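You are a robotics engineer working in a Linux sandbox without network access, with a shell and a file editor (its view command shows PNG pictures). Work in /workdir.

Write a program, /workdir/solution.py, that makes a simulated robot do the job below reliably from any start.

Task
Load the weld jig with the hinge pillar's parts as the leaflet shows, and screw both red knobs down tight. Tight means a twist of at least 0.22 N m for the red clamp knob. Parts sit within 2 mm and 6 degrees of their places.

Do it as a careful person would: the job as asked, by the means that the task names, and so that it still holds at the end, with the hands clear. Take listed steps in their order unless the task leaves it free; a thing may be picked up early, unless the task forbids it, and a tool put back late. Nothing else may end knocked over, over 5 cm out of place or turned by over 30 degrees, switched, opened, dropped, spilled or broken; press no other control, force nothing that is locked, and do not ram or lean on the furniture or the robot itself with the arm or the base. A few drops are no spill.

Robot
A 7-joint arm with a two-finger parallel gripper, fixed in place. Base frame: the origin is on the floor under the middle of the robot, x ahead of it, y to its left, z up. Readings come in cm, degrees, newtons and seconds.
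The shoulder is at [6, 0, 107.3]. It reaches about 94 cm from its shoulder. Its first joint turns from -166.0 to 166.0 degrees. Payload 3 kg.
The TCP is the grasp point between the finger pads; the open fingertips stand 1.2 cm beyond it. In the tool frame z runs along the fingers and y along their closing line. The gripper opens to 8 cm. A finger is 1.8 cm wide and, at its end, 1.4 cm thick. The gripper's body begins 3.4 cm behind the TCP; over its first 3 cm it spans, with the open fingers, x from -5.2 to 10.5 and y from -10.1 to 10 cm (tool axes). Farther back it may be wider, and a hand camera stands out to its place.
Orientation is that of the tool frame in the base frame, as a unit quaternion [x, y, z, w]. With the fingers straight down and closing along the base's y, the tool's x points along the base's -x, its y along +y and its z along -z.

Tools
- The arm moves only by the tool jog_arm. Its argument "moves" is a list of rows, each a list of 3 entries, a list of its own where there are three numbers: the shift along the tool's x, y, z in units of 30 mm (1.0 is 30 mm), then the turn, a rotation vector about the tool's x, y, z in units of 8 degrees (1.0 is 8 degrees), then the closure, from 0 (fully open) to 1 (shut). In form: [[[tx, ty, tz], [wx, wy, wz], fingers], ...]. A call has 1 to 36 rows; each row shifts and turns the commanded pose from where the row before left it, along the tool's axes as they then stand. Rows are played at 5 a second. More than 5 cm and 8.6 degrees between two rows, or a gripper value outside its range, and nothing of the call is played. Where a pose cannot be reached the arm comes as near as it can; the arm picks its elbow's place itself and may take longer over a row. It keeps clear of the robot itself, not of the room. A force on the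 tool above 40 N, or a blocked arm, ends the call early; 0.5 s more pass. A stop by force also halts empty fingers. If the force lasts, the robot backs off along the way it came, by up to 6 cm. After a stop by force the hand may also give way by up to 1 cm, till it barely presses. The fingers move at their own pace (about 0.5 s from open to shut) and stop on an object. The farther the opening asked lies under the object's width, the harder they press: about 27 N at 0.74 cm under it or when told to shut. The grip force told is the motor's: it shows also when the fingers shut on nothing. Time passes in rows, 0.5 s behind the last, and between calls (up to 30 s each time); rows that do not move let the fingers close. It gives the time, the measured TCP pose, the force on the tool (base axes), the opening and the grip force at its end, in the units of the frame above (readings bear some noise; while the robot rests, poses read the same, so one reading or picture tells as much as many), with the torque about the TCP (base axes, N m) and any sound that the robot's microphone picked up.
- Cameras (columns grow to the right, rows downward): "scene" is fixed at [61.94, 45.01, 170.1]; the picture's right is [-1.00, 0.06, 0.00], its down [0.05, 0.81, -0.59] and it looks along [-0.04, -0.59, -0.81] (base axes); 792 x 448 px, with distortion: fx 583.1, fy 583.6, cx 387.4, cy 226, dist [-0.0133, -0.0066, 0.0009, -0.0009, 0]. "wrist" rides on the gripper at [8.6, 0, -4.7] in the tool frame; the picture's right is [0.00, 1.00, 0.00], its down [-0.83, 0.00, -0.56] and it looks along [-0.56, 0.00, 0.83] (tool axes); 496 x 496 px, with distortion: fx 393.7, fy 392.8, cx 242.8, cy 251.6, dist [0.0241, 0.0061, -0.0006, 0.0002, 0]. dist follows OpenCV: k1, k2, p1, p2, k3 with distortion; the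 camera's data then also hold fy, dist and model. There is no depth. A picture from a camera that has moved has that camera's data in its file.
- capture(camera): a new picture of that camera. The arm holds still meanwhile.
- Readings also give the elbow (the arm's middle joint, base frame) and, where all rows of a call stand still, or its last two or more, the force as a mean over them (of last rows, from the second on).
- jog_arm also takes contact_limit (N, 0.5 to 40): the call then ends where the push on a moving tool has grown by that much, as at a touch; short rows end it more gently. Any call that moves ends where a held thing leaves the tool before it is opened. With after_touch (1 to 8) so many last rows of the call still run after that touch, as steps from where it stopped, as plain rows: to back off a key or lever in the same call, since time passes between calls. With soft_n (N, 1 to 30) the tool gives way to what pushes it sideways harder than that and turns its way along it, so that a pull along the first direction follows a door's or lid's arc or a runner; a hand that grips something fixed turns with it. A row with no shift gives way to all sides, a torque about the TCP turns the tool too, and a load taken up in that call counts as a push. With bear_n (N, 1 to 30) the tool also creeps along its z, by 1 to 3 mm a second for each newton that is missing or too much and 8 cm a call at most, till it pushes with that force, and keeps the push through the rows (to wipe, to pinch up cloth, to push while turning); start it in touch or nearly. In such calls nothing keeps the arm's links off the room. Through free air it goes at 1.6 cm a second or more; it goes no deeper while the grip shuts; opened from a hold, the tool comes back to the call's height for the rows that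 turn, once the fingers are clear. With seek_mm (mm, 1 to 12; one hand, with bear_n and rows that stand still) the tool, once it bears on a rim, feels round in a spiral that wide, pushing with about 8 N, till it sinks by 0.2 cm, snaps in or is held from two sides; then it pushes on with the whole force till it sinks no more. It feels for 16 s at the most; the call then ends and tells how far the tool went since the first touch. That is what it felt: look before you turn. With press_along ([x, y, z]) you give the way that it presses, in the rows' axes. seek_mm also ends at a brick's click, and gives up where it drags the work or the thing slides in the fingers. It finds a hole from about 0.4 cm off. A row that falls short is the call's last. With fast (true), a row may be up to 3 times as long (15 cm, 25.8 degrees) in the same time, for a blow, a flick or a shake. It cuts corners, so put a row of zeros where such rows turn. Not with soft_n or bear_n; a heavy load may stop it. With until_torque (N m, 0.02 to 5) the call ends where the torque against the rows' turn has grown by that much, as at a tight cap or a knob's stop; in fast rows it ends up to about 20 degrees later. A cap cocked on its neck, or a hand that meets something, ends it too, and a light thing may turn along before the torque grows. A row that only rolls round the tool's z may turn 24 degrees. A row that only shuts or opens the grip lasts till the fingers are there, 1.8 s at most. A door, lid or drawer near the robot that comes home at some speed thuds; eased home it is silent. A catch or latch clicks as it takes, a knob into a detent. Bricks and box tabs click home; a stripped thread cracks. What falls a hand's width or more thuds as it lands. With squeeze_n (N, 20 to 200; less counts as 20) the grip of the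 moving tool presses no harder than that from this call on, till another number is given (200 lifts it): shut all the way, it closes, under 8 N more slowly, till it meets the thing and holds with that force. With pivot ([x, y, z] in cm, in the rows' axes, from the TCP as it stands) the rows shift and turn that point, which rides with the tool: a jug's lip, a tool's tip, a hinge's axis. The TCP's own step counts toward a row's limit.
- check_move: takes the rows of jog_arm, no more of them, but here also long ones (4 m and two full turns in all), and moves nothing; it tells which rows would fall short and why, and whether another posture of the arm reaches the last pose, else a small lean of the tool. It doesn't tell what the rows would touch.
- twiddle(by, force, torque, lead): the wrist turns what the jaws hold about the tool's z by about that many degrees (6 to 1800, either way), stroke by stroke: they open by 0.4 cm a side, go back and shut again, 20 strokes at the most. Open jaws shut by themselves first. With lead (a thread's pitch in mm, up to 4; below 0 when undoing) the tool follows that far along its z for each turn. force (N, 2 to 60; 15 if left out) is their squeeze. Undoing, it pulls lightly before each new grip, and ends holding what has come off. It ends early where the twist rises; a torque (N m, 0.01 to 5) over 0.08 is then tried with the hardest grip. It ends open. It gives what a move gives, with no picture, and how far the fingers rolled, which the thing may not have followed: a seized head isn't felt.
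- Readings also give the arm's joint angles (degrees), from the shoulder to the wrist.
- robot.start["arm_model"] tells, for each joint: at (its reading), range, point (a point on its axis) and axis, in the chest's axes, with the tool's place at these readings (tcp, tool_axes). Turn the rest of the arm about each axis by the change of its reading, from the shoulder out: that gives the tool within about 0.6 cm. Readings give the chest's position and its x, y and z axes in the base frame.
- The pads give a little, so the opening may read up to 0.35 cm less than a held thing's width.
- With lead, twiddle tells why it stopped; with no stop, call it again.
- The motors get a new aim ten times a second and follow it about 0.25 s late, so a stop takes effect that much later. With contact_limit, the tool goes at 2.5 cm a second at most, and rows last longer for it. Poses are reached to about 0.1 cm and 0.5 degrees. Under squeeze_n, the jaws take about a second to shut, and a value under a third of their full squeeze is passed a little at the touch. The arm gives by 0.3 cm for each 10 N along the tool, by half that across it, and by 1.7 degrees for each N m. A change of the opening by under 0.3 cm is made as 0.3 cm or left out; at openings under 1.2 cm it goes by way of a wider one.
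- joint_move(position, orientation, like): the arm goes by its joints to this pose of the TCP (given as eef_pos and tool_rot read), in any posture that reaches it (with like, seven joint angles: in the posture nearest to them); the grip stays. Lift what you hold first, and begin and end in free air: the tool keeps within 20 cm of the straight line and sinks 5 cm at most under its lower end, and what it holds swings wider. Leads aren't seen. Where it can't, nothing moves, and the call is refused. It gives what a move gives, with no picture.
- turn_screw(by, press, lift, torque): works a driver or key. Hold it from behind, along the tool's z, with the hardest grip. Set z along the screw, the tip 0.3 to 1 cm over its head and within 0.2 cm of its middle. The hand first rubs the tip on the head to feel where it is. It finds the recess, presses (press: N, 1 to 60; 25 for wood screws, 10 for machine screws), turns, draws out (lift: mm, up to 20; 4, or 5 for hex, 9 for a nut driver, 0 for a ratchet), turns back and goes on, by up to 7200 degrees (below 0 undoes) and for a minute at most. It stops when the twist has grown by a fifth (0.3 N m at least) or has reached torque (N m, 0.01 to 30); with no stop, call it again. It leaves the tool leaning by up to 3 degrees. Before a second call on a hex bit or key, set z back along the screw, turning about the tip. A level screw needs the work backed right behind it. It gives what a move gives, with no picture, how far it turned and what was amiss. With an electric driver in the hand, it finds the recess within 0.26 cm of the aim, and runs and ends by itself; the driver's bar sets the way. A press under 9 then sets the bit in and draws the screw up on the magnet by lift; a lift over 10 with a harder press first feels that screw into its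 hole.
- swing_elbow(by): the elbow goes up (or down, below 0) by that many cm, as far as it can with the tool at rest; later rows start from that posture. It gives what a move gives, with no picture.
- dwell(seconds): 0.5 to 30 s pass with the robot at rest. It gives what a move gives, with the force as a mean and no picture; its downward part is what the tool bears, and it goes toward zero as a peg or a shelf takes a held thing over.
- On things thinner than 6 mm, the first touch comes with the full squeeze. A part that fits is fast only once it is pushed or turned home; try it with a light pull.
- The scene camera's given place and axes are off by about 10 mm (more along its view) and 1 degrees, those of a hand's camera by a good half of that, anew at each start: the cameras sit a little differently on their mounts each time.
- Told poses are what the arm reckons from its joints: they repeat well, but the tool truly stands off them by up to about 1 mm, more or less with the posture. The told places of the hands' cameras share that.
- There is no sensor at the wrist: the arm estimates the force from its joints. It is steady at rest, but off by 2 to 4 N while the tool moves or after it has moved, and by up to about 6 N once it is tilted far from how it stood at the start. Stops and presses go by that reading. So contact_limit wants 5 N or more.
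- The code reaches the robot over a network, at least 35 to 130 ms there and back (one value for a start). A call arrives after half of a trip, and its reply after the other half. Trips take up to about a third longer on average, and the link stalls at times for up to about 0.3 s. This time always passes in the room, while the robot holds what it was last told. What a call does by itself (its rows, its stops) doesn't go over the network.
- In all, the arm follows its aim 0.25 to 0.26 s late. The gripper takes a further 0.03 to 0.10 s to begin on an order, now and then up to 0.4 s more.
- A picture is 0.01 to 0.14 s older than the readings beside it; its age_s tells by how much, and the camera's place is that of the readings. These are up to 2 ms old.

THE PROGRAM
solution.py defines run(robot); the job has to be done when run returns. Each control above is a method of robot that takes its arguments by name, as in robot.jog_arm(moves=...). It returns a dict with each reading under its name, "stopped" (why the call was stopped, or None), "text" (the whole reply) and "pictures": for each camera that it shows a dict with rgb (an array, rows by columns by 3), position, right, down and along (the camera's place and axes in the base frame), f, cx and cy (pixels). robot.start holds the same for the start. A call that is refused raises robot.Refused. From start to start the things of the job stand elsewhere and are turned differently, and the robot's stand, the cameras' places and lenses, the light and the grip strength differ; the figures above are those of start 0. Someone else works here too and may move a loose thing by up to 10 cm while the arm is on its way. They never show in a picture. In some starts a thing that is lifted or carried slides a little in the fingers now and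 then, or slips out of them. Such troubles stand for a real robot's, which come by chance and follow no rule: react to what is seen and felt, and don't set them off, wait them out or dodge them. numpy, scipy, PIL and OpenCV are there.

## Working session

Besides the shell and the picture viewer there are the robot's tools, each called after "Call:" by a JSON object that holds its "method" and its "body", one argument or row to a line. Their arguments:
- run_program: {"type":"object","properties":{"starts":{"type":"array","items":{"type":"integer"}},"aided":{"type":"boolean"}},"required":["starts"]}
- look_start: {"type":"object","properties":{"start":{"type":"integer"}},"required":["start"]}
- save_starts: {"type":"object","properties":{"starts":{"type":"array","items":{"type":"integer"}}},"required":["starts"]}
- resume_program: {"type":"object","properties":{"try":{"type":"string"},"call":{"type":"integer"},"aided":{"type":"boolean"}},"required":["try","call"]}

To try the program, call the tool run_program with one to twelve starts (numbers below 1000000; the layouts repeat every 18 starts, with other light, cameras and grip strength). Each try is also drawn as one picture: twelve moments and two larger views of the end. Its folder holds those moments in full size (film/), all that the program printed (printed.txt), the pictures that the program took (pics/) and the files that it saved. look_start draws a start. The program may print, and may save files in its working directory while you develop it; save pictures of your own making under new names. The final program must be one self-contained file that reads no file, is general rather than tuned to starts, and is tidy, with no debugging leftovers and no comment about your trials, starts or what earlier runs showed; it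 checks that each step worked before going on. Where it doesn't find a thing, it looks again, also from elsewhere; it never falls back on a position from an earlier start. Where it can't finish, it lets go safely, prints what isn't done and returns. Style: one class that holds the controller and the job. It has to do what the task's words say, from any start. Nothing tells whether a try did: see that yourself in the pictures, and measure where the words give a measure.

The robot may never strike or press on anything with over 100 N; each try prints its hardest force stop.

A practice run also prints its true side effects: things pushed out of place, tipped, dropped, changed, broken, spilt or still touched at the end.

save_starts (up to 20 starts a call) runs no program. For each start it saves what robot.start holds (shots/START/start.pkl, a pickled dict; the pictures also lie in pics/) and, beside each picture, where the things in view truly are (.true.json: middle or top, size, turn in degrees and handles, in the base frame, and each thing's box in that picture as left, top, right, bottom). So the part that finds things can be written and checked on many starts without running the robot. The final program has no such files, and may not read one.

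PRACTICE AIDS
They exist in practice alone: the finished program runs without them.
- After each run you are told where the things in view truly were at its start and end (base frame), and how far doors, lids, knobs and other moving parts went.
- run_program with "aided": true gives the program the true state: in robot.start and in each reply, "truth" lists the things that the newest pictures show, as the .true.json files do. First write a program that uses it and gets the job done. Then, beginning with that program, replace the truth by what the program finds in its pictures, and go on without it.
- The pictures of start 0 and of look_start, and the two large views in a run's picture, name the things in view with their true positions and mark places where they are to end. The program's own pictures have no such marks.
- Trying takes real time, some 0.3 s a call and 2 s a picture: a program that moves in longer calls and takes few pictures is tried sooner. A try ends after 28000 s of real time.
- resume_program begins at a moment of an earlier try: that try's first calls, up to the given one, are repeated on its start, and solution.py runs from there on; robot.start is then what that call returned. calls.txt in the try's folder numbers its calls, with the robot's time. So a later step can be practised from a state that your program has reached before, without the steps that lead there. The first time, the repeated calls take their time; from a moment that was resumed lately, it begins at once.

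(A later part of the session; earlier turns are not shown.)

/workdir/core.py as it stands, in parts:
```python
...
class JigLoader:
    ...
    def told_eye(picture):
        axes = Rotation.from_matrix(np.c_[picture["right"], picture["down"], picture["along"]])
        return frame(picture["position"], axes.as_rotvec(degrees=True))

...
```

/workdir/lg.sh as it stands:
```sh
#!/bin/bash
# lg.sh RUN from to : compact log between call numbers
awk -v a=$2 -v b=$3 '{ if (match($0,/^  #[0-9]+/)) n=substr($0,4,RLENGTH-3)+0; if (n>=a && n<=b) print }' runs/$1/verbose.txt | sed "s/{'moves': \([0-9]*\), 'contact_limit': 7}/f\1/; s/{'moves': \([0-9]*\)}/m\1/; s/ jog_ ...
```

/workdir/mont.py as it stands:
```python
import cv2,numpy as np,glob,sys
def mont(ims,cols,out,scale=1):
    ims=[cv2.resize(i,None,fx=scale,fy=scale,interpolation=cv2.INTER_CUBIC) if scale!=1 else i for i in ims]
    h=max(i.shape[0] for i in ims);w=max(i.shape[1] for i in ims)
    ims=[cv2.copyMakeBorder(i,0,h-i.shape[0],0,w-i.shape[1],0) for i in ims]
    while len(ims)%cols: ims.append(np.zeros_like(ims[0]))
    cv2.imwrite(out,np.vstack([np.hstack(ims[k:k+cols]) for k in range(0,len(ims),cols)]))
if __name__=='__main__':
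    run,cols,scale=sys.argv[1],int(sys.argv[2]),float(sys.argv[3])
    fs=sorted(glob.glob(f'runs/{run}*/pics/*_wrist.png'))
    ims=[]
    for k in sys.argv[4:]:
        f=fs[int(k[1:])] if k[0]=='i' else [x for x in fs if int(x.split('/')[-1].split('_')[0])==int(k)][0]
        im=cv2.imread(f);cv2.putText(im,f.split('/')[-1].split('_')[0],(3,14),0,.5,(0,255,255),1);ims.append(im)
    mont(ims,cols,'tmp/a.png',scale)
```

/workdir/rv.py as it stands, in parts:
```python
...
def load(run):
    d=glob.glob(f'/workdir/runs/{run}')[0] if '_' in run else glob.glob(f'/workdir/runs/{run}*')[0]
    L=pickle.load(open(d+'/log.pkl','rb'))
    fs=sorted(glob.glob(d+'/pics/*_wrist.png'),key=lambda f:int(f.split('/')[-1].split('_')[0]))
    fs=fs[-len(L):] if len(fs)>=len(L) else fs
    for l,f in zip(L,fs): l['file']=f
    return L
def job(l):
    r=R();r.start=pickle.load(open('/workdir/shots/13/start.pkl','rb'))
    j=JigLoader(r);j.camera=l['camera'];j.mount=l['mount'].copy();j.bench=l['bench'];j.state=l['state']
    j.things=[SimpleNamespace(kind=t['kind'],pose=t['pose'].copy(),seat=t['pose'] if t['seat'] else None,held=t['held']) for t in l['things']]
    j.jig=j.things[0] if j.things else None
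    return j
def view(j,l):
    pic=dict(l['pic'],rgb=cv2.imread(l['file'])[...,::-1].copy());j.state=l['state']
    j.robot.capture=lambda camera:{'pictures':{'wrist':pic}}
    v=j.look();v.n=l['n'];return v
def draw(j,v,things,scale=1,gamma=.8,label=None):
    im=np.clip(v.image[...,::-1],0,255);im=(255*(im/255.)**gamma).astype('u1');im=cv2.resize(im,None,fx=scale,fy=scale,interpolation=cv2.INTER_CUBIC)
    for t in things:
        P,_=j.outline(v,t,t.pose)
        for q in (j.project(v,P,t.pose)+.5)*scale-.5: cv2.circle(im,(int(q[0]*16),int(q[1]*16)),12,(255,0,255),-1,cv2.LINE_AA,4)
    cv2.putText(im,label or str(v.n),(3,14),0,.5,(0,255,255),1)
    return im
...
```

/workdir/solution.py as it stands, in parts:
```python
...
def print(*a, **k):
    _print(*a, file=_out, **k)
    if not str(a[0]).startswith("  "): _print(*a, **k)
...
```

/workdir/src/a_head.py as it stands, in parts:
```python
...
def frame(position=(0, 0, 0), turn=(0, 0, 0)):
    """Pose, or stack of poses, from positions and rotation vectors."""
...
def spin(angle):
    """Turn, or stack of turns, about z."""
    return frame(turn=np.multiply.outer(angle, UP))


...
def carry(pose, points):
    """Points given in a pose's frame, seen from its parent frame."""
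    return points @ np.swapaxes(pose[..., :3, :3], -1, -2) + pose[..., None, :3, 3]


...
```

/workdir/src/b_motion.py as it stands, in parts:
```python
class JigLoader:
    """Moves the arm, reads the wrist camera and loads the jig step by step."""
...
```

```bash
cd /workdir; ./lg.sh 015_start10 136 153 170; echo; ./lg.sh 015_start14 55 62 170; echo ...; ./lg.sh 015_start14 118 122 170; echo ...; ./lg.sh 015_start14 157 163 170; grep -h twiddle runs/015_start{7,10}/verbose.txt | cut -c1-250
```

```text
 #136 f8 [67.42, -34.23, 76.47] F[0.6, 0.4, 1.5] gap 2.81 0.0 
 felt True [-0. 0.01 -0.07 -0.23 -0.11 0.16]
 #137 f4 [67.39, -34.26, 75.63] F[-0.3, 0.5, 1.0] gap 2.81 0.0 
 felt True [ 0.03 -0.02 -0.03 -0.11 0.23 -0.07]
 #138 m1 [67.4, -34.26, 75.65] F[-0.4, 0.6, 1.3] gap 1.51 21.0 
 #139 m5 [67.42, -34.22, 78.6] F[0.5, 0.3, -0.2] gap 1.51 21.0 
 #140 look ['check_hold', 'g']
 nut 0.67 moved [-0.1 0.02 -0.01 -0.08 -1.65 0.01] J [-11.37 12.25 2.97 0.41 1.43 -45.12] te [-0.32 -0.03 -0.04] yaw -75.9 tilt 0
 check_hold True #140 nut
 pick nut True #140
 #141 m13 [42.25, -40.12, 81.95] F[-0.6, 1.0, 0.9] gap 1.51 21.1 
 travel True #141 nut
 #142 look ['check_hold', 'g']
 nut 0.65 moved [-0.02 0.01 -0.05 0.02 -1.43 0.02] J [ 10.57 -1.51 6.29 1.34 1.33 -74.92] te [-0.19 -0.04 -0.06] yaw -76.1 tilt 1
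 check_hold True #142 nut
 has_room True #142 nut
 #143 m1 [42.23, -40.06, 81.78] F[-0.1, 0.5, -0.1] gap 1.51 21.2 
 #144 f4 [42.12, -40.03, 80.2] F[0.2, 0.2, 0.0] gap 1.51 21.1 
 felt True [ 0.06 -0.01 -0. -0.08 0.14 -0.05]
 #145 f7 [42.16, -40.07, 79.0] F[0.3, 0.1, 1.3] gap 1.51 21.2 
 felt True [ 0. -0.03 -0.05 -0.08 0.14 -0.05]
 #146 f2 [42.17, -40.05, 78.4] F[1.7, -1.7, 2.0] gap 1.51 21.1 
 felt True [ 0. -0.01 -0. 0.05 -0.25 0.06]
 #147 look ['check_hold', 'g']
 nut 0.49 moved [-0.12 0.03 -0.02 0.45 -0.11 0.03] J [ 10.54 -1.5 2.74 0.6 -0.1 -75.03] te [-0.33 0.04 -0.01] yaw -76.0 tilt 0
 nut 0.62 moved [-0.34 -0. 0.06 0.05 6.58 -0. ] J [ 10.51 -1.27 2.66 -4.12 -5.54 -74.92] te [-0.57 0.23 0.07] yaw -76.0 tilt 0
 check_hold True #147 nut
lower False #147 nut
 #148 m7 [42.12, -39.99, 81.88] F[0.8, -0.1, -0.8] gap 1.51 21.1 
 #149 look ['check_hold', 'g']
 nut 0.56 moved [ 0.31 0.02 -0.07 0.12 -3.32 -0. ] J [ 10.58 -1.63 6.22 -1.98 -2.87 -74.89] te [-0.24 0.01 0.01] yaw -76.1 tilt 0
 check_hold True #149 nut
 has_room True #149 nut
 #150 m3 [41.7, -39.72, 81.87] F[0.2, 0.8, -0.8] gap 1.51 20.9 
 #151 f4 [41.66, -39.71, 80.2] F[0.3, 1.4, 0.5] gap 1.51 20.8 
 felt True [ 0.08 0.03 0.02 0.33 0.09 -0.05]
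 #152 f7 [41.69, -39.79, 79.77] F[0.6, 0.5, 0.6] gap 1.51 21.3 ROW 4: touch
 felt False [-0.08 -0.02 -0.79 -0.12 -0.27 0.01]
 #153 look ['check_hold', 'g']
 nut 0.58 moved [ 0.13 0. 0.07 0.05 -0.78 -0.01] J [ 10.62 -1.69 4. 0.58 0.86 -74.92] te [-0.43 0.18 0.13] yaw -76.1 tilt 7
 check_hold True #153 nut
lower False #153 nut

 #55 f4 [71.71, 42.39, 76.47] F[0.0, 0.6, 0.6] gap 1.46 0.1 
 felt True [ 0.02 -0.06 0.01 -0.05 -0.01 -0.05]
 #56 m1 [71.72, 42.38, 76.47] F[0.2, 0.5, 0.7] gap 0.24 43.8 
 #57 m5 [71.66, 42.38, 79.48] F[0.8, 1.2, -1.7] gap 0.24 44.3 
 #58 look ['check_hold', 'g']
 hinge plate 0.75 moved [-0.02 0.01 0.02 0.23 -0.11 0.06] J [ 29.36 19.3 2.98 -0.05 0.22 -85.78] te [ 0.09 -0.05 0.03] yaw -0.1 tilt 0
 check_hold True #58 hinge plate
 pick hinge plate True #58
STOP #59 ROW 25: the held thing left the tool; the commanded pose is now the measured one
 #59 m25 [32.51, 61.57, 82.66] F[0.0, 0.2, 0.7] gap 0.0 34.5 ROW 25: the held thing left the tool; the commanded pose is 
 #60 look ['check_hold', 'g']
 hinge plate 0.40 moved [ 0.71 0.02 0.33 0.67 1.08 -0.01] J [-10.64 -0.74 6.02 -1.05 1.35 179.86] te [ 0.6 0.42 -3.61] yaw 0.3 tilt 0
 hinge plate 0.47 moved [ 0.97 -0.01 0.91 0.76 19.44 0.54] J [-10.61 -1.13 5.53 -1.31 29.94 176.84] te [ 0.62 0.47 -3.06] yaw 0.7 tilt 0
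 check_hold True #60 hinge plate
 #61 m4 [32.5, 61.57, 85.65] F[-0.5, 0.2, -0.2] gap 0.0 34.1 
 #62 m5 [32.53, 61.54, 82.75] F[-0.3, -0.2, 1.0] gap 0.0 34.3 
 travel True #62 hinge plate
...
 #118 f4 [17.83, 55.49, 75.59] F[-0.8, 0.6, 1.0] gap 2.78 0.1 
 felt True [ 0.04 -0.04 0. -0.09 -0.07 0.08]
 #119 m1 [17.84, 55.49, 75.58] F[-0.7, 0.5, 0.8] gap 1.49 43.8 
 #120 m5 [17.75, 55.47, 78.6] F[-0.9, 0.5, 0.0] gap 1.49 43.9 
 #121 look ['check_hold', 'g']
 nut 0.73 moved [-0.16 0. 0.04 -0.07 -1.49 -0. ] J [-19.76 -12.59 3. 0.64 1.47 -60.06] te [ 0.06 -0.18 0.08] yaw -1.8 tilt 0
 check_hold True #121 nut
 pick nut True #121
STOP #122 ROW 5: the held thing left the tool; the commanded pose is now the measured one
 #122 m15 [21.35, 53.8, 83.97] F[-0.5, 0.4, 0.5] gap 0.0 34.3 ROW 5: the held thing left the tool; the commanded pose is 
check_hold False #122 nut
travel False #122 nut
insert False #122
check_hold False #122 nut
...
 #157 m10 [32.3, 57.07, 81.72] F[-0.2, 1.2, 1.2] gap 1.49 44.7 
 travel True #157 nut
 #158 look ['check_hold', 'g']
 nut 0.62 moved [-0.01 0.01 0.01 0.21 0.1 -0. ] J [ -10.55 -1.59 6.04 0.21 -0.06 -105.09] te [ 0.07 -0.02 -0.06] yaw 8.3 tilt 2
 check_hold True #158 nut
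 has_room True #158 nut
 #159 m1 [32.25, 57.01, 81.81] F[-0.9, -0.2, 0.5] gap 1.49 44.0 
 #160 f4 [32.26, 57.05, 80.13] F[-0.2, 0.3, 0.6] gap 1.49 44.1 
 felt True [ 0. 0.01 0.04 -0.12 0.21 -0.04]
 #161 f7 [32.23, 57.04, 78.88] F[-4.5, -1.5, 1.3] gap 1.49 44.0 
 felt True [ 0.03 0.02 0.03 -0.14 -0.15 0.07]
 #162 f2 [32.23, 57.02, 78.43] F[-3.8, -0.6, 1.7] gap 1.49 44.4 
 felt True [ 0.03 -0. -0.07 -0.14 -0.15 0.07]
 #163 look ['check_hold', 'g']
 nut 0.00 moved [ 0. 0. 0. -0. 0. -0.] J [ -10.61 -1.67 2.81 0.01 0.1 -105.05] te [ 0.07 -0.01 -0.03] yaw 8.2 tilt 2
 nut 0.30 moved [ 0.19 -0.02 -0.35 0.46 12.06 -0.17] J [ -10.65 -1.91 3.13 -10.69 -8.81 -104.49] te [ 0.16 0.07 -0.33] yaw 8.1 tilt 2
check_hold False #163 nut
lower False #163 nut
  #370 twiddle {'by': 1800, 'lead': 1.25, 'torque': 0.32} t647.8 p[33.06, 51.13, 84.14] F[-1.1, 0.7, 0.6] gap 5.1 0.1 q[100, 32, -38, 119, 32, 39, 118]  ['fingers rolled: 1040.0', 'strokes: 7']
  #371 twiddle {'by': 1800, 'lead': 1.25, 'torque': 0.32} t713.1 p[33.01, 51.14, 83.91] F[-1.5, 1.9, 1.8] gap 5.1 0.1 q[84, 28, -21, 120, 18, 35, 118]  ['fingers rolled: 890.0', 'strokes: 6']
  #372 twiddle {'by': 1800, 'lead': 1.25, 'torque': 0.32} t747.3 p[33.02, 51.19, 83.8] F[-0.6, 1.1, 0.1] gap 5.1 0.1 q[47, 27, 15, 120, -11, 34, -30] the twist at the wrist rose to the torque asked for ['fingers rolled: 184.0', 'strokes: 4']
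  #394 twiddle {'by': 1800, 'lead': 1.25, 'torque': 0.32} t847.5 p[41.23, 42.93, 84.22] F[-0.8, 1.4, 2.0] gap 5.1 0.0 q[91, 30, -40, 124, 33, 37, 118]  ['fingers rolled: 1040.0', 'strokes: 7']
  #395 twiddle {'by': 1800, 'lead': 1.25, 'torque': 0.32} t911.5 p[41.23, 42.94, 84.07] F[-1.2, 1.1, 1.0] gap 5.1 0.1 q[92, 30, -40, 125, 34, 36, 119]  ['fingers rolled: 900.0', 'strokes: 6']
  #396 twiddle {'by': 1800, 'lead': 1.25, 'torque': 0.32} t937.5 p[41.2, 42.92, 83.97] F[0.1, 0.3, 0.2] gap 5.13 0.1 q[77, 25, -25, 126, 20, 33, 67] the twist at the wrist rose to the torque asked for ['fingers rolled: 135.0', 'strokes: 3']
  #494 twiddle {'by': 1800, 'lead': 1.25, 'torque': 0.32} t820.3 p[54.73, -29.49, 84.21] F[2.0, 0.4, 1.4] gap 5.1 0.0 q[9, 32, -40, 122, 32, 38, 119]  ['fingers rolled: 1040.0', 'strokes: 7']
  #495 twiddle {'by': 1800, 'lead': 1.25, 'torque': 0.32} t880.7 p[54.75, -29.46, 84.01] F[-0.1, -0.6, 1.0] gap 5.1 0.0 q[9, 32, -40, 121, 33, 38, 118]  ['fingers rolled: 900.0', 'strokes: 6']
  #496 twiddle {'by': 1800, 'lead': 1.25, 'torque': 0.32} t913.3 p[54.66, -29.46, 83.97] F[1.4, -0.1, 2.0] gap 5.1 0.0 q[-23, 25, -8, 123, 6, 34, -37] the twist at the wrist rose to the torque asked for ['fingers rolled: 173.0', 'strokes: 4']
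  #545 twiddle {'by': 1800, 'lead': 1.25, 'torque': 0.32} t1059.5 p[46.51, -37.7, 84.29] F[0.4, -0.3, 1.4] gap 5.1 0.0 q[2, 31, -43, 125, 35, 38, 116]  ['fingers rolled: 1040.0', 'strokes: 7']
  #546 twiddle {'by': 1800, 'lead': 1.25, 'torque': 0.32} t1119.8 p[46.5, -37.7, 83.88] F[0.8, -0.1, 1.5] gap 5.1 0.0 q[1, 31, -43, 125, 36, 37, 116]  ['fingers rolled: 900.0', 'strokes: 6']
  #547 twiddle {'by': 1800, 'lead': 1.25, 'torque': 0.32} t1151.4 p[46.47, -37.7, 83.67] F[0.4, 0.2, 1.8] gap 5.08 0.0 q[-32, 23, -10, 126, 8, 31, -42] the twist at the wrist rose to the torque asked for ['fingers rolled: 183.0', 'strokes: 4']
```

```bash
cd /workdir; for s in 0 3 5 7 10 14; do stat -c '%y %n' runs/015_start$s/solution.py runs/015_start$s/verbose.txt runs/015_start$s/film.png | cut -c12-19,36-; done; python3 - <<'EOF'
from rv import *
ims=[]
for run,ns in (('015_start0',(265,)),('015_start14',(127,206,209)),('015_start5',(71,666,669))):
    L=load(run)
    for n in ns:
        l=min(L,key=lambda l:abs(l['n']-n));j=job(l);v=view(j,l)
        ims.append(draw(j,v,[t for t in j.things if t.seat is None and t.kind!='jig'],.8,label=f"{run[4:]} {l['n']} {l['tag'][0]}"))
        t=l['truth'];t=t.get('things') if isinstance(t,dict) else t
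        print(run,l['n'],[x for x in t if x.get('tilt',0)>10 and x['name']!='leaflet'][:1])
mont(ims,4,'tmp/a.png')
EOF
```

```text
01:31:44 runs/015_start0/solution.py
01:43:21 runs/015_start0/verbose.txt
00:00:00 runs/015_start0/film.png
01:31:53 runs/015_start3/solution.py
01:49:15 runs/015_start3/verbose.txt
00:00:00 runs/015_start3/film.png
01:32:26 runs/015_start5/solution.py
02:01:19 runs/015_start5/verbose.txt
00:00:00 runs/015_start5/film.png
01:31:44 runs/015_start7/solution.py
01:49:40 runs/015_start7/verbose.txt
00:00:00 runs/015_start7/film.png
01:32:31 runs/015_start10/solution.py
01:54:38 runs/015_start10/verbose.txt
00:00:00 runs/015_start10/film.png
01:31:52 runs/015_start14/solution.py
01:40:21 runs/015_start14/verbose.txt
00:00:00 runs/015_start14/film.png
015_start0 265 [{'name': 'crush tube', 'centre': [54.6, -13.8, 74.9], 'size': [1.8, 1.8, 4.2], 'yaw': 65.0, 'tilt': 90, 'foot_top_z': [73.7, 76.1]}]
015_start14 127 [{'name': 'round weld nut', 'centre': [21.8, 53.5, 74.6], 'size': [2.2, 2.2, 1.3], 'yaw': -114.0, 'tilt': 180, 'foot_top_z': [74.0, 75.3]}]
015_start14 207 [{'name': 'round weld nut', 'centre': [21.8, 53.5, 74.6], 'size': [2.2, 2.2, 1.3], 'yaw': -114.0, 'tilt': 180, 'foot_top_z': [74.0, 75.3]}]
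015_start14 210 [{'name': 'round weld nut', 'centre': [21.8, 53.5, 74.6], 'size': [2.2, 2.2, 1.3], 'yaw': -114.0, 'tilt': 180, 'foot_top_z': [74.0, 75.3]}]
015_start5 71 []
015_start5 666 [{'name': 'brown bulkhead', 'centre': [17.5, 62.8, 75.3], 'size': [2.7, 6.8, 2.6], 'yaw': 43.0, 'tilt': 90, 'foot_top_z': [74.0, 76.7]}]
015_start5 669 [{'name': 'brown bulkhead', 'centre': [17.5, 62.8, 75.3], 'size': [2.7, 6.8, 2.6], 'yaw': 43.0, 'tilt': 90, 'foot_top_z': [74.0, 76.7]}]
```

View /workdir/tmp/a.png

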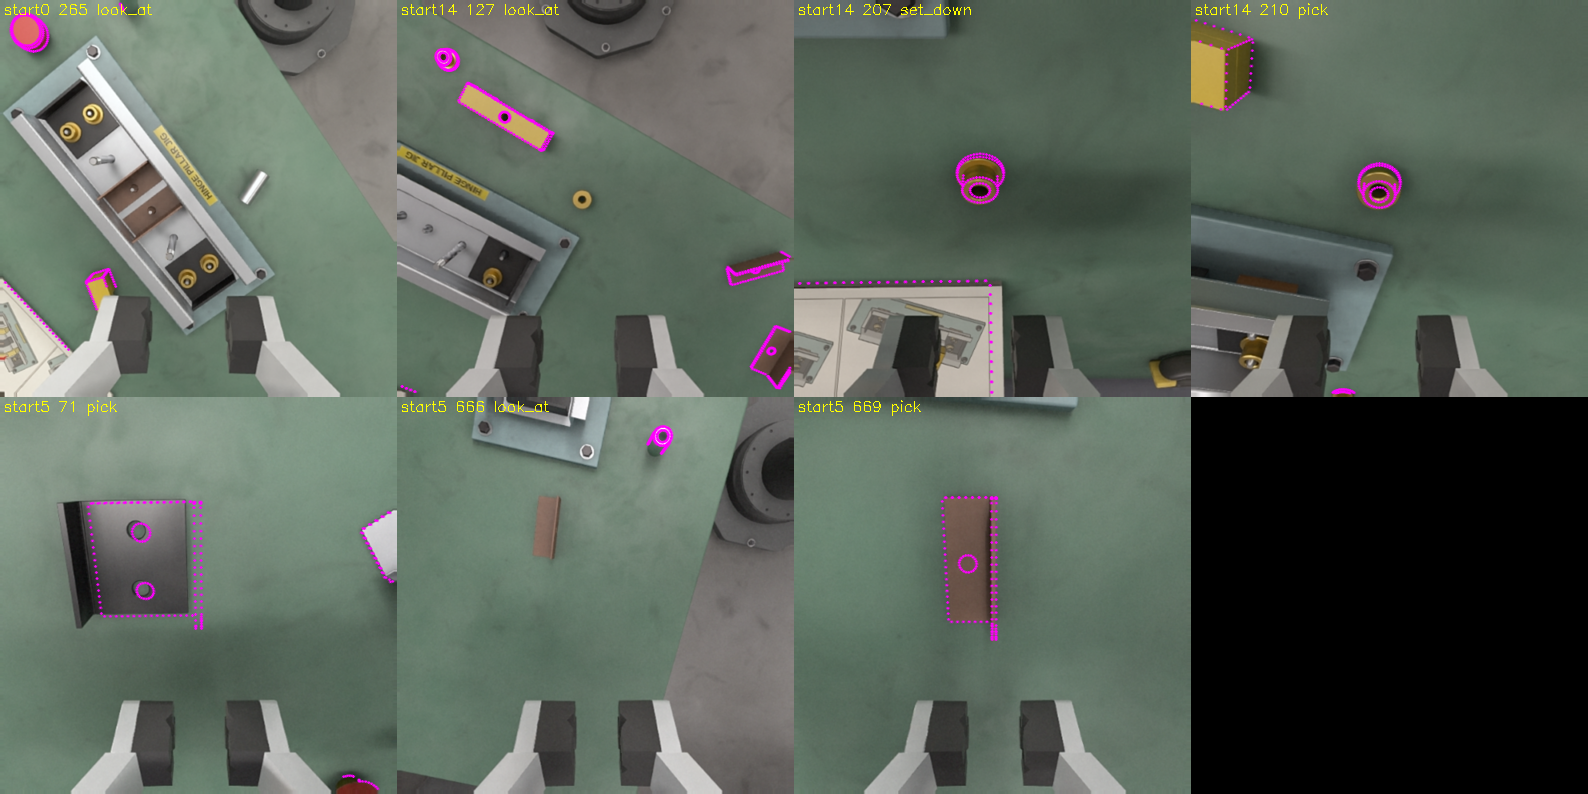

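```bash
cd /workdir; python3 - <<'EOF'
from rv import *
s=pickle.load(open('shots/0/start.pkl','rb'));print(s['arm_model']['range'], s['arm_model']['at'])
p=s['pictures']['scene'];E=JigLoader.told_eye(p)
J=frame((57.6,-26.5,74),(0,0,-135));J=J if np.cross(J[:3,0],J[:3,3])[2]>0 else J@spin(180)
for name,px in (('back',(5,278)),('back',(120,172)),('back',(350,3)),('front',(330,425)),('front',(400,345)),('front',(600,140)),('end',(30,335)),('end',(140,440)),('end2',(450,25)),('end2',(560,90))):
    r=E[:3,:3]@np.array([(px[0]-p['cx'])/p['f'],(px[1]-p['cy'])/p['f'],1]);P=E[:3,3]+r*(74-E[2,3])/r[2]
    print(name,carry(inv(J),P[None])[0].round(1))
EOF
./lg.sh 015_start10 528 544 150 | grep -v -E 'has_room|look \['; ./lg.sh 015_start3 108 116 150
```

```text
[[-164.0, 164.0], [-99.0, 99.0], [-164.0, 164.0], [6.0, 174.0], [-164.0, 164.0], [-33.0, 179.0], [-209.0, 119.0]] [24.29, -34.25, -3.68, 153.6, -2.36, 60.64, 22.42]
back [-58.7  45.5   0. ]
back [-28.7  52.2   0. ]
back [50.4 58.   0. ]
front [-37.5 -20.8   0. ]
front [-19.3 -20.3   0. ]
front [ 49.2 -21.8   0. ]
end [-61.6  30.9  -0. ]
end [-59.4   0.4   0. ]
end2 [60.9 30.5  0. ]
end2 [57.9 -5.9  0. ]
 knob 0.70 moved [-0.16 0.01 0. 0.2 -0.7 -0. ] J [-25.48 -13.76 3.02 0.54 0.58 -46.81] te [-0.4 -0. 0.03] yaw 75.8 tilt 0
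 check_hold True #528 knob
 pick knob True #528
 #529 m15 [46.48, -37.7, 85.85] F[0.6, 0.8, 1.4] gap 3.29 20.6 
 travel True #529 knob
 knob 0.66 moved [ 0.04 -0. -0.03 0.06 -0.21 0. ] J [ 5.82 -0.05 9.85 0.13 0.27 -89.59] te [-0.29 0.03 0.01] yaw 75.5 tilt 1
 check_hold True #530 knob
 #531 m1 [46.48, -37.69, 85.82] F[0.2, 0.5, 0.8] gap 3.29 20.5 
 #532 f2 [46.49, -37.7, 85.17] F[-0.1, 0.1, 1.1] gap 3.29 20.5 
 felt True [-0.02 -0.03 0.03 -0.05 -0.1 0.22]
 #533 f8 [46.5, -37.69, 84.74] F[1.4, -0.5, 1.9] gap 3.29 20.4 ROW 7: touch
 felt False [-0.02 -0.01 -0.69 -0.05 -0.1 0.22]
 #534 m11 [46.49, -37.69, 84.73] F[0.4, -2.9, 2.9] gap 3.29 21.1 
 #535 f8 [46.6, -37.59, 85.45] F[0.6, 0.7, -0.1] gap 3.29 21.4 
 felt True [ 0.09 0.06 0.05 0.09 0.07 -0.19]
start_thread False #535 knob
 #536 m1 [46.59, -37.6, 85.8] F[0.1, 0.8, -0.5] gap 3.29 21.0 
 knob 0.64 moved [-0.18 -0.01 0.05 0.39 -4.77 0.02] J [ 5.89 0.05 9.79 6.24 0.95 -149.61] te [-0.15 0.18 0.07] yaw 76.7 tilt 4
 check_hold True #537 knob
 #538 m21 [46.58, -37.6, 85.83] F[0.8, -0.1, -1.0] gap 3.29 21.0 
 #539 f2 [46.51, -37.62, 85.19] F[0.2, 0.1, 1.8] gap 3.29 20.6 
 felt True [0.01 0.05 0.07 0.19 0.15 0.04]
 #540 f8 [46.53, -37.72, 84.79] F[-0.7, 0.3, 2.1] gap 3.29 21.5 ROW 7: touch
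 felt False [-0.01 -0. -0.68 -0.41 -0.1 0.01]
 #541 m11 [46.51, -37.72, 84.76] F[0.1, -3.9, 1.3] gap 3.29 21.0 
 #542 f8 [46.51, -37.72, 84.76] F[0.3, -3.4, 1.0] gap 3.29 20.8 ROW 5: touch
 felt False [-0.11 -0.01 0.76 0.03 -0.23 0.13]
 start_thread True #542 knob
 insert True #542
 #543 m1 [46.57, -37.59, 84.76] F[1.2, -0.1, 1.6] gap 5.18 0.0 
 #544 m14 [46.53, -37.59, 84.65] F[-0.1, -0.2, 0.6] gap 5.18 0.1 
 #108 m5 [77.82, 25.78, 79.02] F[0.9, 2.6, 0.3] gap 1.28 0.1 
 #109 m2 [77.48, 25.29, 83.02] F[-0.4, 1.1, -0.9] gap 1.28 0.1 
 #110 look ['set_down', 'fit_part']
 hinge plate 0.78 moved [ 0.05 -0.04 -0. -0. -0. 0.04] J [25.46 10.03 -0. -0. 0. 15.17] te [0.04 0. 0.08] yaw -0.1 tilt 0
 plan hinge plate r 76.0 cost 2.35 tcp [ 2.95 -2. 2.05] pick [220. 13. -7.] put [351. -11. 11.] [0.6 0.36 0.33 0.6 ]
 #111 m1 [77.49, 25.28, 82.98] F[-0.7, 1.0, -0.8] gap 1.58 0.2 
 #112 m5 [77.36, 24.91, 83.79] F[-0.2, 1.0, 0.5] gap 1.58 0.2 
 travel True #112 
 #113 look ['pick', 'g']
 hinge plate 0.10 moved [-0.23 -0.05 -0. -0. -0. -1.79] J [25.33 9.83 -0. -0. 0. 13.39] te [ 4.28 -3.74 0.08] yaw 5.7 tilt 0
forget hinge plate #113 at [76.3 28.9 73.9]
pick hinge plate False #113
 #114 m14 [76.42, 28.51, 103.52] F[0.4, -0.8, -0.5] gap 1.58 0.1 
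 travel True #114 
 #115 look ['look_at', 'survey']
 survey [('closing plate', 0.91), ('hinge plate', 0.66), ('saddle', 0.76), ('bridge', 0.84), ('bridge', 0.81), ('bulkhead', 0.68), ('bulkhead', 0.72),
 plan hinge plate r 78.5 cost 2.13 tcp [ 2.95 -2. 2.05] pick [228. 13. -7.] put [351. -11. 11.] [0.6 0.36 0.33 0.6 ]
 #116 m1 [76.43, 28.52, 103.54] F[0.5, 0.0, -1.2] gap 1.58 0.2 
```

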